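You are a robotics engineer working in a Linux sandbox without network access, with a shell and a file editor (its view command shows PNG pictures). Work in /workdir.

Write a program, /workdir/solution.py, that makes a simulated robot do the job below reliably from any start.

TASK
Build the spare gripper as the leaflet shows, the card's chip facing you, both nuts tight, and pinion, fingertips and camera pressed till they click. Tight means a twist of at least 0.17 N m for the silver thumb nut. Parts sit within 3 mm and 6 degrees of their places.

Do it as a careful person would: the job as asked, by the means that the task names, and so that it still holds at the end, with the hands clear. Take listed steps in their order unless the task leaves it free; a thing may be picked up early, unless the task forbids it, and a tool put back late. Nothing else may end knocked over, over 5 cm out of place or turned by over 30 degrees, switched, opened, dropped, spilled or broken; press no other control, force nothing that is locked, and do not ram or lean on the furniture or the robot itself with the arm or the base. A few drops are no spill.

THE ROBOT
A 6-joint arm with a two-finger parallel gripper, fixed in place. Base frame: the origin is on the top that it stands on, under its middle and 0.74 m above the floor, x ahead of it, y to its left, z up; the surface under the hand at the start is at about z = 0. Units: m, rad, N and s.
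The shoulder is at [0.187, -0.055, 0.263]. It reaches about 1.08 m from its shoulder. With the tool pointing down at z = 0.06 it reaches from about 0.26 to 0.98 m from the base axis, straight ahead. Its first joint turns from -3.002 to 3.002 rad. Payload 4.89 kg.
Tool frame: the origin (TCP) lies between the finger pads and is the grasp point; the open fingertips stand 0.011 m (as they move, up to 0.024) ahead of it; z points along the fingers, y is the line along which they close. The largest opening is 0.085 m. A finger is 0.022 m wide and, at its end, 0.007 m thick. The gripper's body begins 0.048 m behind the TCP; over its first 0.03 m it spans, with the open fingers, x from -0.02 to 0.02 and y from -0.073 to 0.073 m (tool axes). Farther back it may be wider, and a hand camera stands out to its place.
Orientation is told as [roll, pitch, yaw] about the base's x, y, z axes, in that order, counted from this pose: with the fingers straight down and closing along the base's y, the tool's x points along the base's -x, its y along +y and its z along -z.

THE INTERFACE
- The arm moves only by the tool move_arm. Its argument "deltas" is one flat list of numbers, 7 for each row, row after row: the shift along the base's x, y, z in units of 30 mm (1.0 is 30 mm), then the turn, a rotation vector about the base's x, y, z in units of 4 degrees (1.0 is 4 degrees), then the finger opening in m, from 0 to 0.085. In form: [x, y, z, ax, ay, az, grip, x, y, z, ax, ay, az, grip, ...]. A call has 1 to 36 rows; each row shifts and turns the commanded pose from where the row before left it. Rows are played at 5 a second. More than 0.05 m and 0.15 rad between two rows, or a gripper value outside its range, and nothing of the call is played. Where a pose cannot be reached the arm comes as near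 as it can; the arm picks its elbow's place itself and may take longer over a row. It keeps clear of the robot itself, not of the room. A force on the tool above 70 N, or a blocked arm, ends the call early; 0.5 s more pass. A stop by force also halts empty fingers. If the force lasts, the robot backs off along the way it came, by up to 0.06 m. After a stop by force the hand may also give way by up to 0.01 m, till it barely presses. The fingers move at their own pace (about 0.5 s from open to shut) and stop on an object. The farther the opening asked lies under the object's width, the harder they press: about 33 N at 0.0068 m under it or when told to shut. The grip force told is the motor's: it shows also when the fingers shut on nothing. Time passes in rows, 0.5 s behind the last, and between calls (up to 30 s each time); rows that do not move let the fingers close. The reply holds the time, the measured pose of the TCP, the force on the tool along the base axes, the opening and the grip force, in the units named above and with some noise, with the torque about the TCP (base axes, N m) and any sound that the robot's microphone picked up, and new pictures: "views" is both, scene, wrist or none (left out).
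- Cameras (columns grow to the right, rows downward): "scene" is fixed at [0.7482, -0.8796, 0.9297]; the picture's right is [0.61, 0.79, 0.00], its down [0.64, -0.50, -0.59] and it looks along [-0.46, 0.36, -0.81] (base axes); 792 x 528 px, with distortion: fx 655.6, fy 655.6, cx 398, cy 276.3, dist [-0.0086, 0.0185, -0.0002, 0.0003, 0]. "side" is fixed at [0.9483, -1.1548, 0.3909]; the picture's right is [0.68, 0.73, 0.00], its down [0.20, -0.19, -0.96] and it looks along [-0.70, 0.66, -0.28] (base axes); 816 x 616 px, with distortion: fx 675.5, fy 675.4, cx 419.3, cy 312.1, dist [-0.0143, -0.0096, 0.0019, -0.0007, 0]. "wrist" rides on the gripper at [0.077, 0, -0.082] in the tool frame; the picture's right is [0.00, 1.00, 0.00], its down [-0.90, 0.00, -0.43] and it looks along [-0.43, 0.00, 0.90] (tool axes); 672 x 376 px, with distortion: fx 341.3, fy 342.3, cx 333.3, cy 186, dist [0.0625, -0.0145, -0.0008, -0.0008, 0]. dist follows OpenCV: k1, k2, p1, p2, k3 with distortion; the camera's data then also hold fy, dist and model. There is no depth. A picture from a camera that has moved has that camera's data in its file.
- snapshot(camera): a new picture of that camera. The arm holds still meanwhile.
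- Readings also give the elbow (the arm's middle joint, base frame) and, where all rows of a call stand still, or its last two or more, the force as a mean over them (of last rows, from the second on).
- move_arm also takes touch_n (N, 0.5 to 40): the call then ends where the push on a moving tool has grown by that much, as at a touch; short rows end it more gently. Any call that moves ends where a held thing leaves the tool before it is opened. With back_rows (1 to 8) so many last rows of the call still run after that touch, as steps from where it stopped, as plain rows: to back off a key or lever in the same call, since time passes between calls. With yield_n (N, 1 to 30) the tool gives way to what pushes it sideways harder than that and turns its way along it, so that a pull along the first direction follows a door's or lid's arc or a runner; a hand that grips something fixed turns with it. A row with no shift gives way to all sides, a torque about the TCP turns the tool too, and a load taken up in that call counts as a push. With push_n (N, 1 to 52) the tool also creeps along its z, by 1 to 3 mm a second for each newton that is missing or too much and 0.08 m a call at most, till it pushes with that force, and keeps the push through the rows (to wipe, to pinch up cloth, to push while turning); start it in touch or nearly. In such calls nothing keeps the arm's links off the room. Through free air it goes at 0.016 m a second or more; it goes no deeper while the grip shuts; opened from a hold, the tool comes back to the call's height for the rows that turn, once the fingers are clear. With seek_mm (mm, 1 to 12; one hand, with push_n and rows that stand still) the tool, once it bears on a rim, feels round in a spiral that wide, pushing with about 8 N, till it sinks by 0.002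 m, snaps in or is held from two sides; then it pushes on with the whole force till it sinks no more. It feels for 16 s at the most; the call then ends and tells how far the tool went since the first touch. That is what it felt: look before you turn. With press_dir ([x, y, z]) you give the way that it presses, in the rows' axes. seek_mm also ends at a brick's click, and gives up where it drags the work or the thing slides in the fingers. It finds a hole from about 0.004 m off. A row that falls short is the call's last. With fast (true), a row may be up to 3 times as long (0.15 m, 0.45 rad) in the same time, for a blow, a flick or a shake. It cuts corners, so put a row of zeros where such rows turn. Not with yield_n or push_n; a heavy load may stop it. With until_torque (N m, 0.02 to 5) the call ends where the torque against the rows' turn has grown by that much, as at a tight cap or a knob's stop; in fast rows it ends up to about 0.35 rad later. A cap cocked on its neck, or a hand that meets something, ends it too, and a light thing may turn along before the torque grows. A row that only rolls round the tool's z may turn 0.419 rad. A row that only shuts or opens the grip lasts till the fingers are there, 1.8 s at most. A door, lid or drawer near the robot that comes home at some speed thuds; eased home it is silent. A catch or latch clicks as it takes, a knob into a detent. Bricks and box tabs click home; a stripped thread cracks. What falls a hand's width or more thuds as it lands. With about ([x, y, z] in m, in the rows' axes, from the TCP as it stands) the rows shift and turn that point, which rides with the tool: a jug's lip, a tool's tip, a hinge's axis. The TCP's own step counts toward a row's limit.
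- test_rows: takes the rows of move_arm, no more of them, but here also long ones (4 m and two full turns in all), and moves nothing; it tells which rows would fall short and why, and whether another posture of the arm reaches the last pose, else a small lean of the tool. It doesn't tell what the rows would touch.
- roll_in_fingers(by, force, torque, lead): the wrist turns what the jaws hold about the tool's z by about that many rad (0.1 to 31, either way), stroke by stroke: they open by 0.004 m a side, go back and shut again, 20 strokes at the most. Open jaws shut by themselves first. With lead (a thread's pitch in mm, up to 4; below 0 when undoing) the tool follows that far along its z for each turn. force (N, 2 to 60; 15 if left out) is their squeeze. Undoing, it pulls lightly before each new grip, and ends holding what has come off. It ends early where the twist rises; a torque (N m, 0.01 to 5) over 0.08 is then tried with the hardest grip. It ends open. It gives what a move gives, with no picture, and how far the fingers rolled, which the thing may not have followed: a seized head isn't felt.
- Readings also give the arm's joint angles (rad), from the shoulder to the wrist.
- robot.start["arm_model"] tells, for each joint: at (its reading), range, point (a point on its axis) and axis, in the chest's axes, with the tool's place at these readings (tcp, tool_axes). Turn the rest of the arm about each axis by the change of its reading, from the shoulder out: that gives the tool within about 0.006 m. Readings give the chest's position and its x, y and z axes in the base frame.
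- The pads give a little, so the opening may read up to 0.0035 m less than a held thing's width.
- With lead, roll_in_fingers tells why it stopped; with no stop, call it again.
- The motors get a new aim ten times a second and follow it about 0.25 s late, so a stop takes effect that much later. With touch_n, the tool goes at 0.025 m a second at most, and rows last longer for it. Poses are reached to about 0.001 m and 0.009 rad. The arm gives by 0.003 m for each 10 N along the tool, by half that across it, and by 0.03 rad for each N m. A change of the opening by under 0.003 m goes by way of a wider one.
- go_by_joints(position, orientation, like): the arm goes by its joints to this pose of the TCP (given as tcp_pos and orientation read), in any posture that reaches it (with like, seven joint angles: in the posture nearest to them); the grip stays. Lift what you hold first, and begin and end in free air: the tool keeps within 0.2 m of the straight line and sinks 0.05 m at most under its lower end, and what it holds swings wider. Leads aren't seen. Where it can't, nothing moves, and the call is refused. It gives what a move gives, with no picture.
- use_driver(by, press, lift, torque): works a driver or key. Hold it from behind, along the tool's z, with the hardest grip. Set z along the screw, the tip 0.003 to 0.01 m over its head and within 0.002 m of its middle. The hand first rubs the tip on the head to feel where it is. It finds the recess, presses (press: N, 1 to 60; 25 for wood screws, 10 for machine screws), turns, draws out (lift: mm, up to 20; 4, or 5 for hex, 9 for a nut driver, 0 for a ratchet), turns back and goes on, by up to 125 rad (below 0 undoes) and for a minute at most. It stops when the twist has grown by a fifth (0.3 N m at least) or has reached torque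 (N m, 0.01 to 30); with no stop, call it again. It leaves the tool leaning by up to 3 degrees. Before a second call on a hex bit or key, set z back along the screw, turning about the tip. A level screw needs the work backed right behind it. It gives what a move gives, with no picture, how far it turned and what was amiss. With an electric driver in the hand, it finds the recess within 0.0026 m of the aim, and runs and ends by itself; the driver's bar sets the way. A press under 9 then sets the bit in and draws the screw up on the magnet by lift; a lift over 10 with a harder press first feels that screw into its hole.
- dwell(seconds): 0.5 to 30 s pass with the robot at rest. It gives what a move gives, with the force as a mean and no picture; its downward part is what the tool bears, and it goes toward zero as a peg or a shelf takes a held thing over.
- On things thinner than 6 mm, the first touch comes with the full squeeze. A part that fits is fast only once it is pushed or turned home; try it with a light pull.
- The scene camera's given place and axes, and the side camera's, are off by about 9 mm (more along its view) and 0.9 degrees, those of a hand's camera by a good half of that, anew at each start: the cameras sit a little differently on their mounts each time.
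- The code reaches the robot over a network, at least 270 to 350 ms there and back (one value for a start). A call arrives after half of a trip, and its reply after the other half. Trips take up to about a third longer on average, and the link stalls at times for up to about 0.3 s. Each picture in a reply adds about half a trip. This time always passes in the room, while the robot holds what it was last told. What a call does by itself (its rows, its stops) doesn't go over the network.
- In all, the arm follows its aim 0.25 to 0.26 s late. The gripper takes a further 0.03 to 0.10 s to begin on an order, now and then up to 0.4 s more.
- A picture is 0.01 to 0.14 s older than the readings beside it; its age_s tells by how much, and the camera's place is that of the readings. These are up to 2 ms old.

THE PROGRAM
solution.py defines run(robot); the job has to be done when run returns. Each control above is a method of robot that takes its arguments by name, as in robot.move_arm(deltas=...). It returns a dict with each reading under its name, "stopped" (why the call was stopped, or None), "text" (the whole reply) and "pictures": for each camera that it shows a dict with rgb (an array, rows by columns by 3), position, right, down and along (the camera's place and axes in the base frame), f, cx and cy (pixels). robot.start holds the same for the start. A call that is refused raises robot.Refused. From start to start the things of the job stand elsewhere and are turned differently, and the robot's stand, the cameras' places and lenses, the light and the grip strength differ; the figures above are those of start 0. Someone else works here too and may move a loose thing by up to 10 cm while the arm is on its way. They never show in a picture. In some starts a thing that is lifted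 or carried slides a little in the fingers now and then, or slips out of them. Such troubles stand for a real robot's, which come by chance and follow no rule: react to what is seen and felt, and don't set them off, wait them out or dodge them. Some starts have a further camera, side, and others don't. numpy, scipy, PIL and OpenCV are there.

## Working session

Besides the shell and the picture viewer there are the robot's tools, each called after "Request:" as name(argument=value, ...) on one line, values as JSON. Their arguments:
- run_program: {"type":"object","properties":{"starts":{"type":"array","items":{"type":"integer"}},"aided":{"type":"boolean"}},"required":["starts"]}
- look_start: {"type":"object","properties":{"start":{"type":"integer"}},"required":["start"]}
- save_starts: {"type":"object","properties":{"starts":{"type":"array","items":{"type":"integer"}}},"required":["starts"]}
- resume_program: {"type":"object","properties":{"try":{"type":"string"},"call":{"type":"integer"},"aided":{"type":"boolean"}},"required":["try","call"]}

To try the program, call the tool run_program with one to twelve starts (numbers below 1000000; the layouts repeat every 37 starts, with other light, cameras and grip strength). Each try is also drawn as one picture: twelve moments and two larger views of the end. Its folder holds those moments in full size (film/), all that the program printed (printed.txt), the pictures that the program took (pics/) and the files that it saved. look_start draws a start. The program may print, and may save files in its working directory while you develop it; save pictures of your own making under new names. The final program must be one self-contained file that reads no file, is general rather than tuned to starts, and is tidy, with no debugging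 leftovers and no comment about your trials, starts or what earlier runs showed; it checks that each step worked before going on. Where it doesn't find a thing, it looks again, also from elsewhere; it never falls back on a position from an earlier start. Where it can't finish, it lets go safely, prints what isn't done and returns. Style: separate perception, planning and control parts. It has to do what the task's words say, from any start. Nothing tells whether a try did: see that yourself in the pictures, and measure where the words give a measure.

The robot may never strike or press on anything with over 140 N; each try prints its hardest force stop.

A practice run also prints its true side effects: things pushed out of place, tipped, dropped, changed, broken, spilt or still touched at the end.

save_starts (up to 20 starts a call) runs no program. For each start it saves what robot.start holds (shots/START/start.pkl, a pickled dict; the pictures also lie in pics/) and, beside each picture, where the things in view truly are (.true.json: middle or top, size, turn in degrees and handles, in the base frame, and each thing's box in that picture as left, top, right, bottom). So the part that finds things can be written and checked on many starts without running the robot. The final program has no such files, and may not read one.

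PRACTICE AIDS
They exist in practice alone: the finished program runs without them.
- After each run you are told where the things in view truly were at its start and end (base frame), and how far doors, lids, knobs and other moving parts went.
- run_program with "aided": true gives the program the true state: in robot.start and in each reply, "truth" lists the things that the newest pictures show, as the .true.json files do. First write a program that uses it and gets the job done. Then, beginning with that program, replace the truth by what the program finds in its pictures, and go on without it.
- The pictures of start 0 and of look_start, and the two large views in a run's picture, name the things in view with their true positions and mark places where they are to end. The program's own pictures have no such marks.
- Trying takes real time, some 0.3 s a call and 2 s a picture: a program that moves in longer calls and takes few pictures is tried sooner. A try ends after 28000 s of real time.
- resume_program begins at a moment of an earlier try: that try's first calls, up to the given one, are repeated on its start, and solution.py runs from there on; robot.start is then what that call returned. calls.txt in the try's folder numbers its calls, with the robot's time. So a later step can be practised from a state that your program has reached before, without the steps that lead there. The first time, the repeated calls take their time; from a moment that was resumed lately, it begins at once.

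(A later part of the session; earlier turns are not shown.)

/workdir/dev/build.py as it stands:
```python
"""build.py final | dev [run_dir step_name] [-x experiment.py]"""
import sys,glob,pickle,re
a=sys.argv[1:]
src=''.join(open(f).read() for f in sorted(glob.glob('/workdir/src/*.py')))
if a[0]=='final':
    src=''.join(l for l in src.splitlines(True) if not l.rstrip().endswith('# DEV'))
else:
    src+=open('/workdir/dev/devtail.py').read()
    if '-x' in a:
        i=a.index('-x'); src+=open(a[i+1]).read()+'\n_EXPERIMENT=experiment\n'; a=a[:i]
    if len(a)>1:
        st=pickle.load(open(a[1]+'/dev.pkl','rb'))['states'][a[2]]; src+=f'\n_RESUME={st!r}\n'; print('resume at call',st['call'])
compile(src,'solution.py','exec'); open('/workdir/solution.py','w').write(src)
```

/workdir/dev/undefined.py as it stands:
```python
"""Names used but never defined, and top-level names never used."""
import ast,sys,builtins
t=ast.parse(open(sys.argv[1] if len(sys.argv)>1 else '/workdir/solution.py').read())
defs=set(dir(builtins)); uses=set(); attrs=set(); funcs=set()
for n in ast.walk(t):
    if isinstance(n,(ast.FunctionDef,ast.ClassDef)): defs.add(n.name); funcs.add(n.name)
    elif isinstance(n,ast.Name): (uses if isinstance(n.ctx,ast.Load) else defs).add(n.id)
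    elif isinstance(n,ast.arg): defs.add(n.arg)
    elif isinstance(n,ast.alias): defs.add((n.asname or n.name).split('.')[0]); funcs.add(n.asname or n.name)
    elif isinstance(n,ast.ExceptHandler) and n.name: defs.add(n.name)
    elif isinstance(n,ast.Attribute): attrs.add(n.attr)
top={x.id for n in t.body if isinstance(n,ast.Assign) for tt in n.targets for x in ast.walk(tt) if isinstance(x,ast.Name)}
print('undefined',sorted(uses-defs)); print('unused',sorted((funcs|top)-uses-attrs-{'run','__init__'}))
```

```bash
cd /workdir && ls && cat dev/digest.sh && cp -r src tmp/src_v9 && dev/digest.sh 032 | head -150
```

```text
dev
pics
runs
shots
solution.py
src
start0
tmp
#!/bin/bash
# digest.sh RUNNUMBER
for d in runs/$1_start*; do echo "== $d $(grep -c ' seek ' $d/trace.txt) seeks; $(tail -1 $d/trace.txt | cut -c1-60)"; grep -E "DROP|LOST|SLID|HINDER|examine|ASKEW|REVIEW|BENCH|DRAG|PRESS|FAILED|by sight|leant|limit|SECOND|pop|thud|crack|Error|turned round|harder|in holder" $d/trace.txt | cut -c1-${2:-170}; done
== runs/032_start69 0 seeks;  476 real time 1093.40 cpu 210.71 rss 459
== runs/032_start70 0 seeks;  498 real time 1120.57 cpu 227.67 rss 458
  96 LOST [423.9 -890.2 5.7]
 102   examine spacer [467.5 -940.6 5.7] [-0.00 -0.00 1.0] 0.92 [[[467.7 -940.8 5.7] [-0.00 -0.00 1.0] 0.92]]
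 234   SLID [3.2 0.00 -0.72] [-3.3 0.00 -0.00] 0.95
 342   SLID [0.49 0.00 -0.16] [-2.2 0.00 0.00] 0.82
== runs/032_start71 2 seeks;  595 real time 1426.59 cpu 373.90 rss 458
 237 LOST [170.4 -643.7 61.0]
 239 HINDERED stopped in row 1: the held thing left the tool; the commanded pose is now the measured one [180.2 -709.6 86.8]
 250   examine rack [158.8 -647.3 6.8] [-0.21 -0.98 -0.00] 0.75 [[[158.6 -647.2 6.8] [-0.21 -0.98 0.00] 0.75]]
 260   put BENCH [-0.21 -0.98 -0.00] yaw -72.27 lean 22.12 0.50
 266 LOST [430.4 -490.6 12.8]
 279   examine rack [430.8 -490.7 6.8] [-0.21 -0.98 -0.00] 0.80 [[[430.7 -490.5 6.8] [-0.21 -0.98 0.00] 0.80]]
 288   put BENCH [-0.21 -0.98 -0.00] yaw -72.27 lean 32.09 0.50
 294 LOST [430.4 -490.6 12.8]
 307   examine rack [430.6 -490.2 6.8] [-0.21 -0.98 -0.00] 0.84 [[[430.9 -490.2 6.8] [-0.21 -0.98 0.00] 0.84]]
 341 LOST [334.7 -648.4 3.9]
 354   examine cover [335.9 -648.3 3.8] [-0.00 -0.00 1.0] 0.97 [[[335.7 -647.9 3.8] [-0.00 0.00 1.0] 0.97]]
 370   SLID [-0.51 0.00 3.5] [0.00 0.13 0.00] 0.98
== runs/032_start72 0 seeks;  555 real time 1300.13 cpu 309.42 rss 576
 205 LOST [254.0 -635.8 93.3]
 215   examine rack [204.2 -683.1 17.2] [-0.00 1.0 0.00] 0.00 [[[205.1 -680.8 19.4] [0.00 0.32 0.95] 0.82]]
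 231   SLID [-3.0 0.00 3.1] [-9.1 0.00 0.00] 0.74
 247 LOST [162.0 -790.9 15.3]
 256   examine rack [156.4 -791.1 15.3] [0.00 -0.00 1.0] 0.79 [[[156.4 -791.3 15.3] [0.00 0.00 1.0] 0.79]]
 506   SLID [1.2 0.00 10.9] [0.00 2.8 0.00] 0.80
 507   put BENCH [0.00 0.00 1.0] yaw -60.00 lean 2.84 0.50
 513 LOST [429.6 -449.6 20.5]
 526   examine camera [429.7 -449.0 14.5] [0.00 -0.00 1.0] 0.69 [[[429.6 -449.0 14.5] [-0.00 0.00 1.0] 0.69]]
== runs/032_start73 2 seeks;  490 real time 1130.47 cpu 209.35 rss 456
 343 LOST [195.4 -350.8 30.7]
 351   in holder card 0.63
== runs/032_start74 0 seeks;  508 real time 1217.62 cpu 207.30 rss 458
```

```bash
cd /workdir && python3 dev/steps.py '032_start71' | cut -c1-200 | head -60; sed -n '/^ 23[0-9] /,/^ 32[0-9] /p' runs/032_start71/trace.txt | cut -c1-220 | head -120
```

```text
== 032_start71
   31 survey [270.4 -490.6] 0.07 21 [cove0.89 hold0.82 card0.00 brac0.81 fing0.86 fing0.85 moto0.75 pini0.73 spac0.94 spac0.93 end 0.94 end 0.90 came0.79 fing0.72 fing0.70 rack0.83 rack0.80 thum0.76 t
32 motor w25 y-75 l0 s.68.72.83 >y-75 t0.1 p0.1 P0.1/.62
51 pinion w24 y-76 l0 s.78.71.67 >y-75 t0.0 p-0.1 P0.6/.71!
74 lspacer w14 y-75 l0 s.91.91.89 >y-90 t-0.0 p-0.0 P-0.2/.84
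93 rspacer w14 y-90 l10 s.90.84.88 >y-90 t30.8 p0.1 P1.2/.87
117 broller w16 y-75 l0 s.81.69.59 >y-45 t-0.4 p-0.4 P0.1/.82
141 froller w16 y-75 l10 s.74.75.66 >y-45 t9.3 p-0.0 P-0.0/.84
160 lstop w14 y-60 l0 s.93.97.96 >y-90 t-0.0 p-0.1 P-0.2/.92
182 rstop w14 y-30 l0 s.95.90.90 >y-90 t-0.4 p-0.4 P-0.4/.92
203 lrack w12 y4 l0 s.77.78.62 >y0 sl[],0.00 t-0.2 p-0.2 h0.2 P0.0/.81
225 rrack w12 y-177 l10 s.90.84.64
   237 LOST [170.4 -643.7 61.0]
   239 > stopped in row 1: the held thing left the tool; the commanded pose is now the measured one
   239 HINDERED stopped in row 1: the held thing left the tool; the commanded pose is now the measured one [180.2 -709.6 86.8]
   250 examine rack [158.8 -647.3 6.8] [-0.21 -0.98 -0.00] 0.75 [[[158.6 -647.2 6.8] [-0.21 -0.98 0.00] 0.75]]
251 rrack w10 y-102 l22 s.93.92.63 BENCH>y-72
   266 LOST [430.4 -490.6 12.8]
   279 examine rack [430.8 -490.7 6.8] [-0.21 -0.98 -0.00] 0.80 [[[430.7 -490.5 6.8] [-0.21 -0.98 0.00] 0.80]]
280 rrack w12 y-162 l32 s.90.84.78 BENCH>y-72
   294 LOST [430.4 -490.6 12.8]
   307 examine rack [430.6 -490.2 6.8] [-0.21 -0.98 -0.00] 0.84 [[[430.9 -490.2 6.8] [-0.21 -0.98 0.00] 0.84]]
308 rrack w12 y-72 l61 s.86.85.79 >y0 sl[],0.00 t1.6 p1.5
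   327 > the tool went since the first touch: [-0.0002, 0.0031, -0.0014]
 S0.4 h-0.4 P0.6/.91
335 cover w56 y-114 l0 s.95.97.97
   341 > stopped in row 11: the held thing left the tool; the commanded pose is now the measured one
   341 LOST [334.7 -648.4 3.9]
   354 examine cover [335.9 -648.3 3.8] [-0.00 -0.00 1.0] 0.97 [[[335.7 -647.9 3.8] [-0.00 0.00 1.0] 0.97]]
355 cover w56 y68 l0 s.87.96.95 >y-90
   370 SUSPECT cover True
   370 SLID [-0.51 0.00 3.5] [0.00 0.13 0.00] 0.98
 >y-90 t-0.0 p-0.0 P0.3/.91
381 lnut w24 y-75 l0 s.65.80.85 >y-90 t-0.6 p-0.6 n3.4 n0.6 n-0.3T P1.3/.73!
406 rnut w24 y-45 l0 s.74.79.77 >y-75 t-0.7 p-0.7 n3.3 n1.4 n1.0T P1.4/.82!
435 bracket w17 y-91 l1 s.82.85.82 >y-90 t-0.1 p-0.2 P-1.1/.87
458 card w36 y-2 l6 s.54.84.91 >y0 t14.9 p14.6
   471 > the tool went since the first touch: [0.0003, 0.0013, -0.0145] stopped in row 5: it sank and bears again, or is held from two sides; the commanded pose is now the measured one
 S0.2 P0.4/.85
475 lfinger w20 y-85 l0 s.69.74.77 >y-90 sl[],-0.22 t-0.1 p-0.2 h0.0 P0.3/.74
495 rfinger w8 y-169 l0 s.90.87.90 >y0 sl[],0.38 t-0.1 p-0.2 h0.1 P0.2/.86
518 lfingert w16 y-38 l0 s.85.84.82 >y0 sl[0.36],0.32 t12.2 p0.8 h0.2 P0.8/.85!
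539 rfingert w16 y-147 l0 s.84.87.89 >y0 sl[-0.48],-0.53 t0.1 p-0.1 h0.1 P1.6/.84!
567 camera w23 y-68 l0 s.86.81.83 >y-90 t1.0 p0.9 P1.3/.84! sl[-0.43],-0.68 sl[-0.17],-0.26
   594 inspect [moto-1.00 pini-1.00 spac-1.00 spac-1.00 roll0.73 roll0.70 end 0.88 end 0.84 rack0.42 rack0.31 cove0.84 thum0.79 thum0.80 brac0.88 card0.66 fing0.80 fing0.78 fing0.72 fing0.69 came0.65]
   595 real time 1426.59 cpu 373.90 rss 458
 232   sight [-0.06 0.33 -0.00] 0.64
 233   closed 12.10 [0.18 0.23 0.21]
 237 LOST [170.4 -643.7 61.0]
 239      > stopped in row 1: the held thing left the tool; the commanded pose is now the measured one
 239 HINDERED stopped in row 1: the held thing left the tool; the commanded pose is now the measured one [180.2 -709.6 86.8]
 250   examine rack [158.8 -647.3 6.8] [-0.21 -0.98 -0.00] 0.75 [[[158.6 -647.2 6.8] [-0.21 -0.98 0.00] 0.75]]
 251 right rack pick [158.6 -647.2 6.8] w 9.60 yaw -102.28 lean 22.27 0.10 0.50
 253   sight [0.09 0.32 0.00] 0.93
 254   sight [-0.07 -0.54 0.00] 0.92
 257   sight [-0.22 0.09 0.00] 0.63
 258   closed 10.20 [-0.08 -0.08 -0.03]
 260   put BENCH [-0.21 -0.98 -0.00] yaw -72.27 lean 22.12 0.50
 266 LOST [430.4 -490.6 12.8]
 279   examine rack [430.8 -490.7 6.8] [-0.21 -0.98 -0.00] 0.80 [[[430.7 -490.5 6.8] [-0.21 -0.98 0.00] 0.80]]
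 280 right rack pick [430.7 -490.5 6.8] w 11.60 yaw -162.16 lean 32.19 -0.05 0.46
 282   sight [-0.06 0.10 -0.00] 0.90
 283   sight [-0.04 -0.33 -0.00] 0.84
 285   sight [-0.43 0.42 0.00] 0.78
 286   closed 11.70 [0.10 -0.02 0.02]
 288   put BENCH [-0.21 -0.98 -0.00] yaw -72.27 lean 32.09 0.50
 294 LOST [430.4 -490.6 12.8]
 307   examine rack [430.6 -490.2 6.8] [-0.21 -0.98 -0.00] 0.84 [[[430.9 -490.2 6.8] [-0.21 -0.98 0.00] 0.84]]
 308 right rack pick [430.9 -490.2 6.8] w 11.60 yaw -72.05 lean 60.75 0.91 0.50
 311   sight [-0.81 -0.72 -0.00] 0.86
 312   sight [0.89 0.22 -0.00] 0.85
 314   sight [-0.42 -0.36 -0.00] 0.79
 315   closed 11.90 [0.12 0.04 0.02]
 317   put goal [-0.00 0.00 1.0] yaw 0.00 lean 29.68 0.43
 319   slide right [] 0.00
 325   touch 1.60 [-0.50 0.30 1.1] False
```

```bash
cd /workdir && ls runs/032_start71 runs/032_start71/film | head -40; cat runs/032_start71/printed.txt | head
```

```text
runs/032_start71:
calls.txt
dev.pkl
film
film.png
pics
printed.txt
solution.py
trace.txt

runs/032_start71/film:
00_0s.png
01_63s.png
02_103s.png
03_200s.png
04_321s.png
05_450s.png
06_705s.png
07_943s.png
08_1174s.png
09_1522s.png
10_1831s.png
11_2198s.png
The gripper is built.
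```

View /workdir/runs/032_start71/film.png

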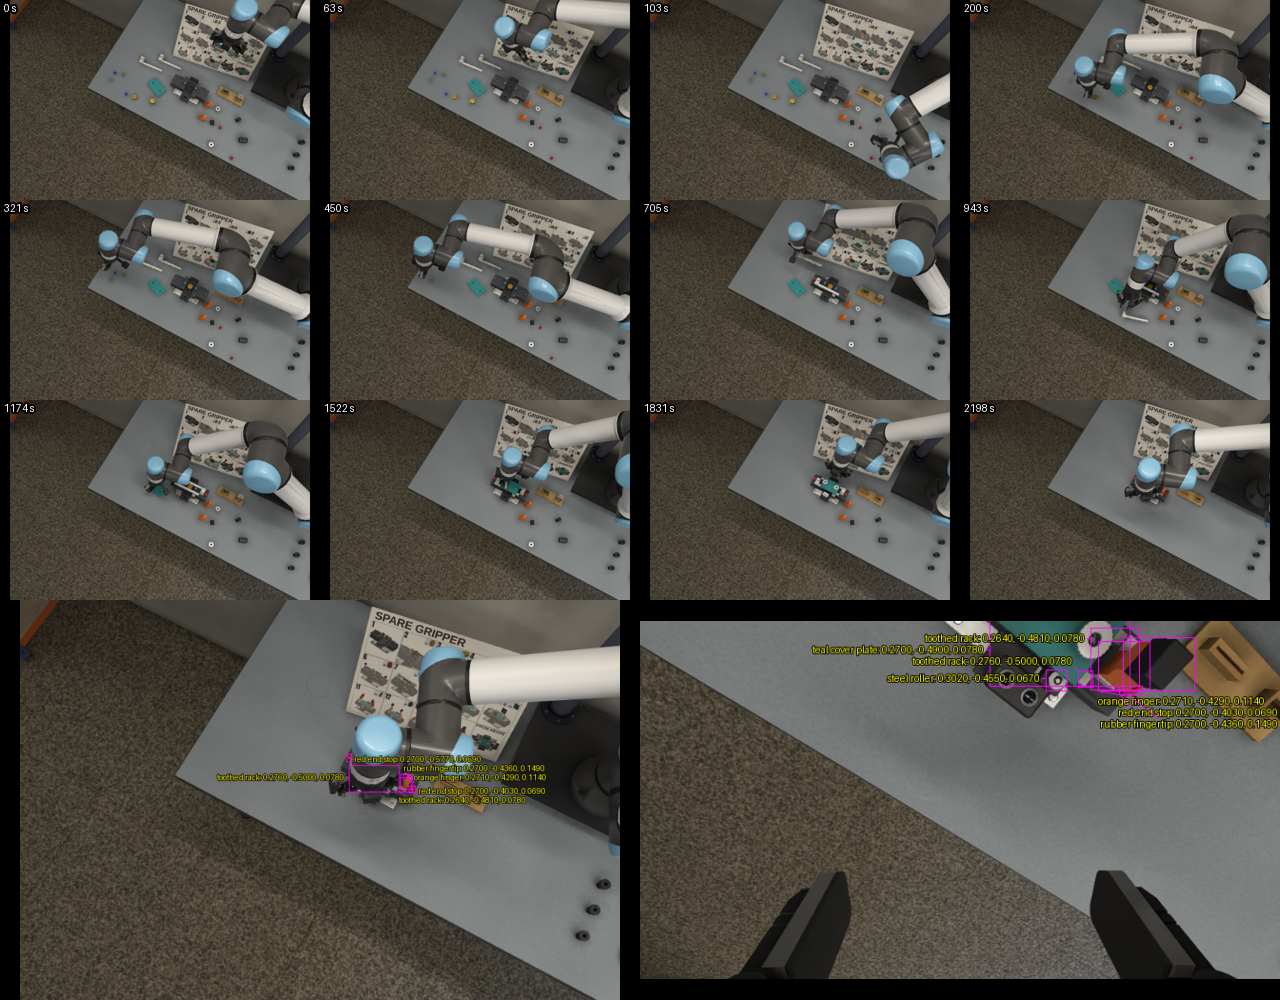

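```bash
cd /workdir && python3 dev/build.py dev && python3 dev/undefined.py
```

```text
undefined []
unused ['_SHOW', '__getattr__', '_b64']
```

Request:
run_program(starts=[49,50,53,56,58,61])

```text
start 49: the program ran to its end; ended at 1652 s after 487 calls; force stops 0; side effects: none; picture: runs/033_start49/film.png
truly, at the start (base frame, m): gear motor middle [0.4, -0.636, 0.019], turned 73.0 degrees; teal cover plate middle [0.329, -0.73, 0.004], turned 96.0 degrees; blue spacer middle [0.332, -0.811, 0.006], turned 67.0 degrees; steel roller middle [0.297, -0.862, 0.005], turned 121.0 degrees; red end stop middle [0.417, -0.272, 0.007], turned 91.0 degrees; toothed rack middle [0.249, -0.767, 0.016], turned 94.0 degrees; orange finger middle [0.248, -0.305, 0.037], turned 65.0 degrees; blue spacer middle [0.441, -0.714, 0.006], turned 83.0 degrees; steel roller middle [0.465, -0.752, 0.005], turned 113.0 degrees; red end stop middle [0.421, -0.156, 0.007], turned 67.0 degrees; toothed rack middle [0.156, -0.692, 0.016], turned 111.0 degrees; orange finger middle [0.239, -0.248, 0.037], turned 90.0 degrees; green circuit card middle [0.179, -0.36, 0.031], turned 67.0 degrees; camera bracket middle [0.21, -0.292, 0.045], turned 67.0 degrees; brass pinion middle [0.456, -0.623, 0.005], turned 110.0 degrees; rubber fingertip middle [0.302, -0.289, 0.012], turned 125.0 degrees
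truly, at the end (base frame, m): gear motor middle [0.27, -0.49, 0.053], turned 72.0 degrees; teal cover plate middle [0.27, -0.49, 0.078], turned 90.0 degrees; blue spacer middle [0.27, -0.46, 0.068], turned 52.0 degrees; steel roller middle [0.302, -0.455, 0.067], turned 166.0 degrees; red end stop middle [0.27, -0.403, 0.069], turned 76.0 degrees; toothed rack middle [0.264, -0.48, 0.078], turned -90.0 degrees; orange finger middle [0.269, -0.428, 0.114], turned -90.0 degrees; blue spacer middle [0.269, -0.52, 0.068], turned 68.0 degrees; steel roller middle [0.238, -0.525, 0.067], turned 144.0 degrees; red end stop middle [0.27, -0.577, 0.069], turned 21.0 degrees; toothed rack middle [0.276, -0.499, 0.078], turned 89.0 degrees; orange finger middle [0.269, -0.551, 0.114], turned 90.0 degrees; green circuit card middle [0.217, -0.49, 0.057], turned 90.0 degrees; camera bracket middle [0.326, -0.49, 0.07], turned 90.0 degrees; brass pinion middle [0.27, -0.49, 0.068], turned 78.0 degrees; rubber fingertip middle [0.269, -0.544, 0.149], turned -90.0 degrees
The gripper is built.

start 50: the program ran to its end; ended at 1844 s after 530 calls; force stops 0; side effects: none; picture: runs/033_start50/film.png
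truly, at the start (base frame, m): gear motor middle [0.473, -0.563, 0.019], turned 66.0 degrees; teal cover plate middle [0.338, -0.681, 0.004], turned 96.0 degrees; blue spacer middle [0.401, -0.681, 0.006], turned 105.0 degrees; steel roller middle [0.261, -0.791, 0.005], turned 117.0 degrees; red end stop middle [0.32, -0.254, 0.007], turned 60.0 degrees; toothed rack middle [0.266, -0.689, 0.016], turned 97.0 degrees; orange finger middle [0.321, -0.374, 0.037], turned 99.0 degrees; blue spacer middle [0.282, -0.885, 0.006], turned 59.0 degrees; steel roller middle [0.388, -0.762, 0.005], turned 96.0 degrees; red end stop middle [0.328, -0.188, 0.007], turned 84.0 degrees; toothed rack middle [0.165, -0.742, 0.016], turned 80.0 degrees; orange finger middle [0.278, -0.35, 0.037], turned 71.0 degrees; green circuit card middle [0.155, -0.394, 0.031], turned 70.0 degrees; camera bracket middle [0.179, -0.323, 0.045], turned 70.0 degrees; brass pinion middle [0.302, -0.791, 0.005], turned 76.0 degrees; rubber fingertip middle [0.331, -0.292, 0.012], turned 69.0 degrees
truly, at the end (base frame, m): gear motor middle [0.27, -0.49, 0.053], turned 35.0 degrees; teal cover plate middle [0.271, -0.49, 0.078], turned 90.0 degrees; blue spacer middle [0.271, -0.52, 0.068], turned 30.0 degrees; steel roller middle [0.302, -0.455, 0.067], turned 161.0 degrees; red end stop middle [0.27, -0.403, 0.069], turned 30.0 degrees; toothed rack middle [0.264, -0.479, 0.078], turned -90.0 degrees; orange finger middle [0.271, -0.552, 0.114], turned 90.0 degrees; blue spacer middle [0.27, -0.46, 0.068], turned 63.0 degrees; steel roller middle [0.238, -0.525, 0.067], turned 125.0 degrees; red end stop middle [0.27, -0.577, 0.069], turned 52.0 degrees; toothed rack middle [0.276, -0.5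, 0.078], turned 90.0 degrees; orange finger middle [0.27, -0.427, 0.114], turned -90.0 degrees; green circuit card middle [0.217, -0.49, 0.057], turned 90.0 degrees; camera bracket middle [0.326, -0.49, 0.07], turned 90.0 degrees; brass pinion middle [0.27, -0.49, 0.068], turned 32.0 degrees; rubber fingertip middle [0.27, -0.434, 0.149], turned 90.0 degrees
The gripper is built.

start 53: the program ran to its end; ended at 1700 s after 506 calls; force stops 0; side effects: none; picture: runs/033_start53/film.png
truly, at the start (base frame, m): gear motor middle [0.426, -0.536, 0.019], turned 65.0 degrees; teal cover plate middle [0.344, -0.687, 0.004], turned 108.0 degrees; blue spacer middle [0.425, -0.683, 0.006], turned 94.0 degrees; steel roller middle [0.369, -0.822, 0.005], turned 73.0 degrees; red end stop middle [0.328, -0.106, 0.007], turned 55.0 degrees; toothed rack middle [0.243, -0.794, 0.016], turned 98.0 degrees; orange finger middle [0.251, -0.296, 0.037], turned 119.0 degrees; blue spacer middle [0.353, -0.883, 0.006], turned 107.0 degrees; steel roller middle [0.474, -0.799, 0.005], turned 98.0 degrees; red end stop middle [0.442, -0.084, 0.007], turned 109.0 degrees; toothed rack middle [0.182, -0.791, 0.016], turned 91.0 degrees; orange finger middle [0.297, -0.256, 0.037], turned 90.0 degrees; green circuit card middle [0.18, -0.253, 0.031], turned 87.0 degrees; camera bracket middle [0.183, -0.178, 0.045], turned 87.0 degrees; brass pinion middle [0.417, -0.608, 0.005], turned 83.0 degrees; rubber fingertip middle [0.472, -0.417, 0.012], turned 109.0 degrees
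truly, at the end (base frame, m): gear motor middle [0.27, -0.49, 0.053], turned 50.0 degrees; teal cover plate middle [0.271, -0.491, 0.078], turned 90.0 degrees; blue spacer middle [0.27, -0.519, 0.068], turned 78.0 degrees; steel roller middle [0.238, -0.525, 0.067], turned 102.0 degrees; red end stop middle [0.27, -0.403, 0.069], turned -4.0 degrees; toothed rack middle [0.264, -0.48, 0.078], turned -91.0 degrees; orange finger middle [0.27, -0.553, 0.114], turned 90.0 degrees; blue spacer middle [0.27, -0.46, 0.068], turned 92.0 degrees; steel roller middle [0.302, -0.455, 0.067], turned 127.0 degrees; red end stop middle [0.27, -0.577, 0.069], turned 48.0 degrees; toothed rack middle [0.276, -0.5, 0.078], turned 90.0 degrees; orange finger middle [0.271, -0.428, 0.114], turned -89.0 degrees; green circuit card middle [0.217, -0.49, 0.057], turned 90.0 degrees; camera bracket middle [0.326, -0.49, 0.07], turned 90.0 degrees; brass pinion middle [0.27, -0.49, 0.068], turned 82.0 degrees; rubber fingertip middle [0.27, -0.546, 0.149], turned 90.0 degrees
The gripper is built.

start 56: the program ran to its end; ended at 1916 s after 543 calls; force stops 0; side effects: none; picture: runs/033_start56/film.png
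truly, at the start (base frame, m): gear motor middle [0.394, -0.672, 0.019], turned 124.0 degrees; teal cover plate middle [0.32, -0.697, 0.004], turned 107.0 degrees; blue spacer middle [0.441, -0.803, 0.006], turned 124.0 degrees; steel roller middle [0.421, -0.746, 0.005], turned 103.0 degrees; red end stop middle [0.402, -0.23, 0.007], turned 98.0 degrees; toothed rack middle [0.232, -0.695, 0.016], turned 93.0 degrees; orange finger middle [0.198, -0.396, 0.037], turned 82.0 degrees; blue spacer middle [0.36, -0.8, 0.006], turned 85.0 degrees; steel roller middle [0.313, -0.841, 0.005], turned 102.0 degrees; red end stop middle [0.463, -0.088, 0.007], turned 56.0 degrees; toothed rack middle [0.176, -0.749, 0.016], turned 90.0 degrees; orange finger middle [0.297, -0.343, 0.037], turned 69.0 degrees; green circuit card middle [0.198, -0.255, 0.031], turned 83.0 degrees; camera bracket middle [0.205, -0.18, 0.045], turned 83.0 degrees; brass pinion middle [0.473, -0.702, 0.005], turned 93.0 degrees; rubber fingertip middle [0.462, -0.455, 0.012], turned 127.0 degrees
truly, at the end (base frame, m): gear motor middle [0.27, -0.49, 0.053], turned 123.0 degrees; teal cover plate middle [0.271, -0.49, 0.078], turned 90.0 degrees; blue spacer middle [0.27, -0.52, 0.068], turned 108.0 degrees; steel roller middle [0.238, -0.525, 0.067], turned 149.0 degrees; red end stop middle [0.27, -0.403, 0.069], turned 103.0 degrees; toothed rack middle [0.275, -0.5, 0.078], turned 90.0 degrees; orange finger middle [0.271, -0.429, 0.114], turned -90.0 degrees; blue spacer middle [0.27, -0.46, 0.068], turned 70.0 degrees; steel roller middle [0.302, -0.455, 0.067], turned -56.0 degrees; red end stop middle [0.27, -0.577, 0.069], turned -5.0 degrees; toothed rack middle [0.265, -0.481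, 0.078], turned -90.0 degrees; orange finger middle [0.269, -0.552, 0.114], turned 90.0 degrees; green circuit card middle [0.217, -0.49, 0.057], turned 90.0 degrees; camera bracket middle [0.326, -0.49, 0.07], turned 90.0 degrees; brass pinion middle [0.27, -0.49, 0.068], turned 85.0 degrees; rubber fingertip middle [0.269, -0.545, 0.149], turned -90.0 degrees
The gripper is built.

start 58: the program ran to its end; ended at 1685 s after 505 calls; force stops 0; side effects: none; picture: runs/033_start58/film.png
truly, at the start (base frame, m): gear motor middle [0.405, -0.591, 0.019], turned 66.0 degrees; teal cover plate middle [0.33, -0.63, 0.004], turned 102.0 degrees; blue spacer middle [0.394, -0.657, 0.006], turned 116.0 degrees; steel roller middle [0.228, -0.872, 0.005], turned 91.0 degrees; red end stop middle [0.429, -0.205, 0.007], turned 113.0 degrees; toothed rack middle [0.295, -0.791, 0.016], turned 91.0 degrees; orange finger middle [0.236, -0.357, 0.037], turned 111.0 degrees; blue spacer middle [0.37, -0.865, 0.006], turned 93.0 degrees; steel roller middle [0.385, -0.811, 0.005], turned 111.0 degrees; red end stop middle [0.309, -0.052, 0.007], turned 123.0 degrees; toothed rack middle [0.194, -0.687, 0.016], turned 112.0 degrees; orange finger middle [0.229, -0.265, 0.037], turned 79.0 degrees; green circuit card middle [0.129, -0.396, 0.031], turned 77.0 degrees; camera bracket middle [0.145, -0.323, 0.045], turned 77.0 degrees; brass pinion middle [0.457, -0.734, 0.005], turned 95.0 degrees; rubber fingertip middle [0.422, -0.454, 0.012], turned 72.0 degrees
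truly, at the end (base frame, m): gear motor middle [0.27, -0.49, 0.053], turned 66.0 degrees; teal cover plate middle [0.27, -0.49, 0.078], turned 90.0 degrees; blue spacer middle [0.271, -0.52, 0.068], turned 162.0 degrees; steel roller middle [0.302, -0.455, 0.067], turned 136.0 degrees; red end stop middle [0.27, -0.577, 0.069], turned 69.0 degrees; toothed rack middle [0.276, -0.5, 0.078], turned 90.0 degrees; orange finger middle [0.271, -0.551, 0.114], turned 90.0 degrees; blue spacer middle [0.271, -0.46, 0.068], turned 78.0 degrees; steel roller middle [0.238, -0.525, 0.067], turned 142.0 degrees; red end stop middle [0.27, -0.403, 0.069], turned 93.0 degrees; toothed rack middle [0.264, -0.481, 0.078], turned -90.0 degrees; orange finger middle [0.269, -0.429, 0.114], turned -90.0 degrees; green circuit card middle [0.217, -0.49, 0.057], turned 90.0 degrees; camera bracket middle [0.326, -0.49, 0.07], turned 90.0 degrees; brass pinion middle [0.27, -0.49, 0.068], turned 90.0 degrees; rubber fingertip middle [0.271, -0.544, 0.149], turned 90.0 degrees
The gripper is built.

start 61: the program ran to its end; ended at 1664 s after 455 calls; force stops 0; side effects: none; picture: runs/033_start61/film.png
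truly, at the start (base frame, m): gear motor middle [0.339, -0.604, 0.019], turned 76.0 degrees; teal cover plate middle [0.347, -0.702, 0.004], turned 65.0 degrees; blue spacer middle [0.45, -0.699, 0.006], turned 54.0 degrees; steel roller middle [0.279, -0.795, 0.005], turned 109.0 degrees; red end stop middle [0.458, -0.203, 0.007], turned 58.0 degrees; toothed rack middle [0.255, -0.688, 0.016], turned 85.0 degrees; orange finger middle [0.395, -0.375, 0.037], turned 126.0 degrees; blue spacer middle [0.317, -0.811, 0.006], turned 117.0 degrees; steel roller middle [0.468, -0.799, 0.005], turned 73.0 degrees; red end stop middle [0.369, -0.203, 0.007], turned 82.0 degrees; toothed rack middle [0.17, -0.781, 0.016], turned 112.0 degrees; orange finger middle [0.201, -0.359, 0.037], turned 108.0 degrees; green circuit card middle [0.142, -0.322, 0.031], turned 94.0 degrees; camera bracket middle [0.135, -0.247, 0.045], turned 94.0 degrees; brass pinion middle [0.42, -0.606, 0.005], turned 81.0 degrees; rubber fingertip middle [0.252, -0.37, 0.012], turned 74.0 degrees
truly, at the end (base frame, m): gear motor middle [0.27, -0.49, 0.053], turned 62.0 degrees; teal cover plate middle [0.27, -0.489, 0.078], turned 90.0 degrees; blue spacer middle [0.27, -0.521, 0.068], turned 40.0 degrees; steel roller middle [0.302, -0.455, 0.067], turned 154.0 degrees; red end stop middle [0.27, -0.577, 0.069], turned 13.0 degrees; toothed rack middle [0.276, -0.5, 0.078], turned 90.0 degrees; orange finger middle [0.27, -0.552, 0.114], turned 90.0 degrees; blue spacer middle [0.27, -0.46, 0.068], turned 103.0 degrees; steel roller middle [0.238, -0.525, 0.067], turned 103.0 degrees; red end stop middle [0.27, -0.403, 0.069], turned 67.0 degrees; toothed rack middle [0.264, -0.481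, 0.078], turned -90.0 degrees; orange finger middle [0.27, -0.428, 0.114], turned -90.0 degrees; green circuit card middle [0.217, -0.49, 0.057], turned 90.0 degrees; camera bracket middle [0.326, -0.49, 0.07], turned 90.0 degrees; brass pinion middle [0.27, -0.49, 0.068], turned 72.0 degrees; rubber fingertip middle [0.27, -0.435, 0.149], turned 90.0 degrees
The gripper is built.
```

```bash
cd /workdir && dev/digest.sh 033 | head -100; ls runs | tail -8
```

```text
== runs/033_start49 1 seeks;  487 real time 1113.39 cpu 211.36 rss 457
== runs/033_start50 0 seeks;  530 real time 1197.11 cpu 252.36 rss 458
  72 LOST [282.7 -884.6 5.7]
  80   examine spacer [288.1 -944.0 5.7] [-0.00 -0.00 1.0] 0.86 [[[288.2 -944.0 5.7] [-0.00 -0.00 1.0] 0.86]]
 460   SLID [-2.2 0.00 0.00] [4.4 -0.00 0.00] 0.90
 461   put BENCH [0.00 0.00 1.0] yaw -60.00 lean 4.53 0.50
 467 LOST [430.5 -449.6 17.6]
 480   examine fingertip [430.7 -448.9 11.6] [-0.00 -0.00 1.0] 0.73 [[[431.0 -449.0 11.6] [-0.00 0.00 1.0] 0.73]]
== runs/033_start53 0 seeks;  506 real time 1105.16 cpu 216.70 rss 458
== runs/033_start56 1 seeks;  543 real time 1247.67 cpu 249.15 rss 458
 112 LOST [421.1 -746.2 4.1]
 125   examine roller [375.1 -804.5 4.1] [0.00 0.00 1.0] 0.79 [[[374.8 -804.7 4.1] [-0.00 0.00 1.0] 0.79]]
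 160 LOST [304.6 -538.0 100.1]
 169   examine roller [313.0 -610.7 4.1] [-0.00 0.00 1.0] 0.77 [[[313.1 -610.8 4.1] [-0.00 0.00 1.0] 0.77]]
 221 LOST [315.7 -343.8 80.5]
 232   examine end stop [339.8 -299.9 6.6] [-0.00 -0.00 1.0] 0.93 [[[339.6 -300.4 6.6] [-0.00 0.00 1.0] 0.93]]
== runs/033_start58 2 seeks;  505 real time 1085.43 cpu 207.64 rss 456
== runs/033_start61 0 seeks;  455 real time 1124.84 cpu 213.28 rss 458
032_start73
032_start74
033_start49
033_start50
033_start53
033_start56
033_start58
033_start61
```

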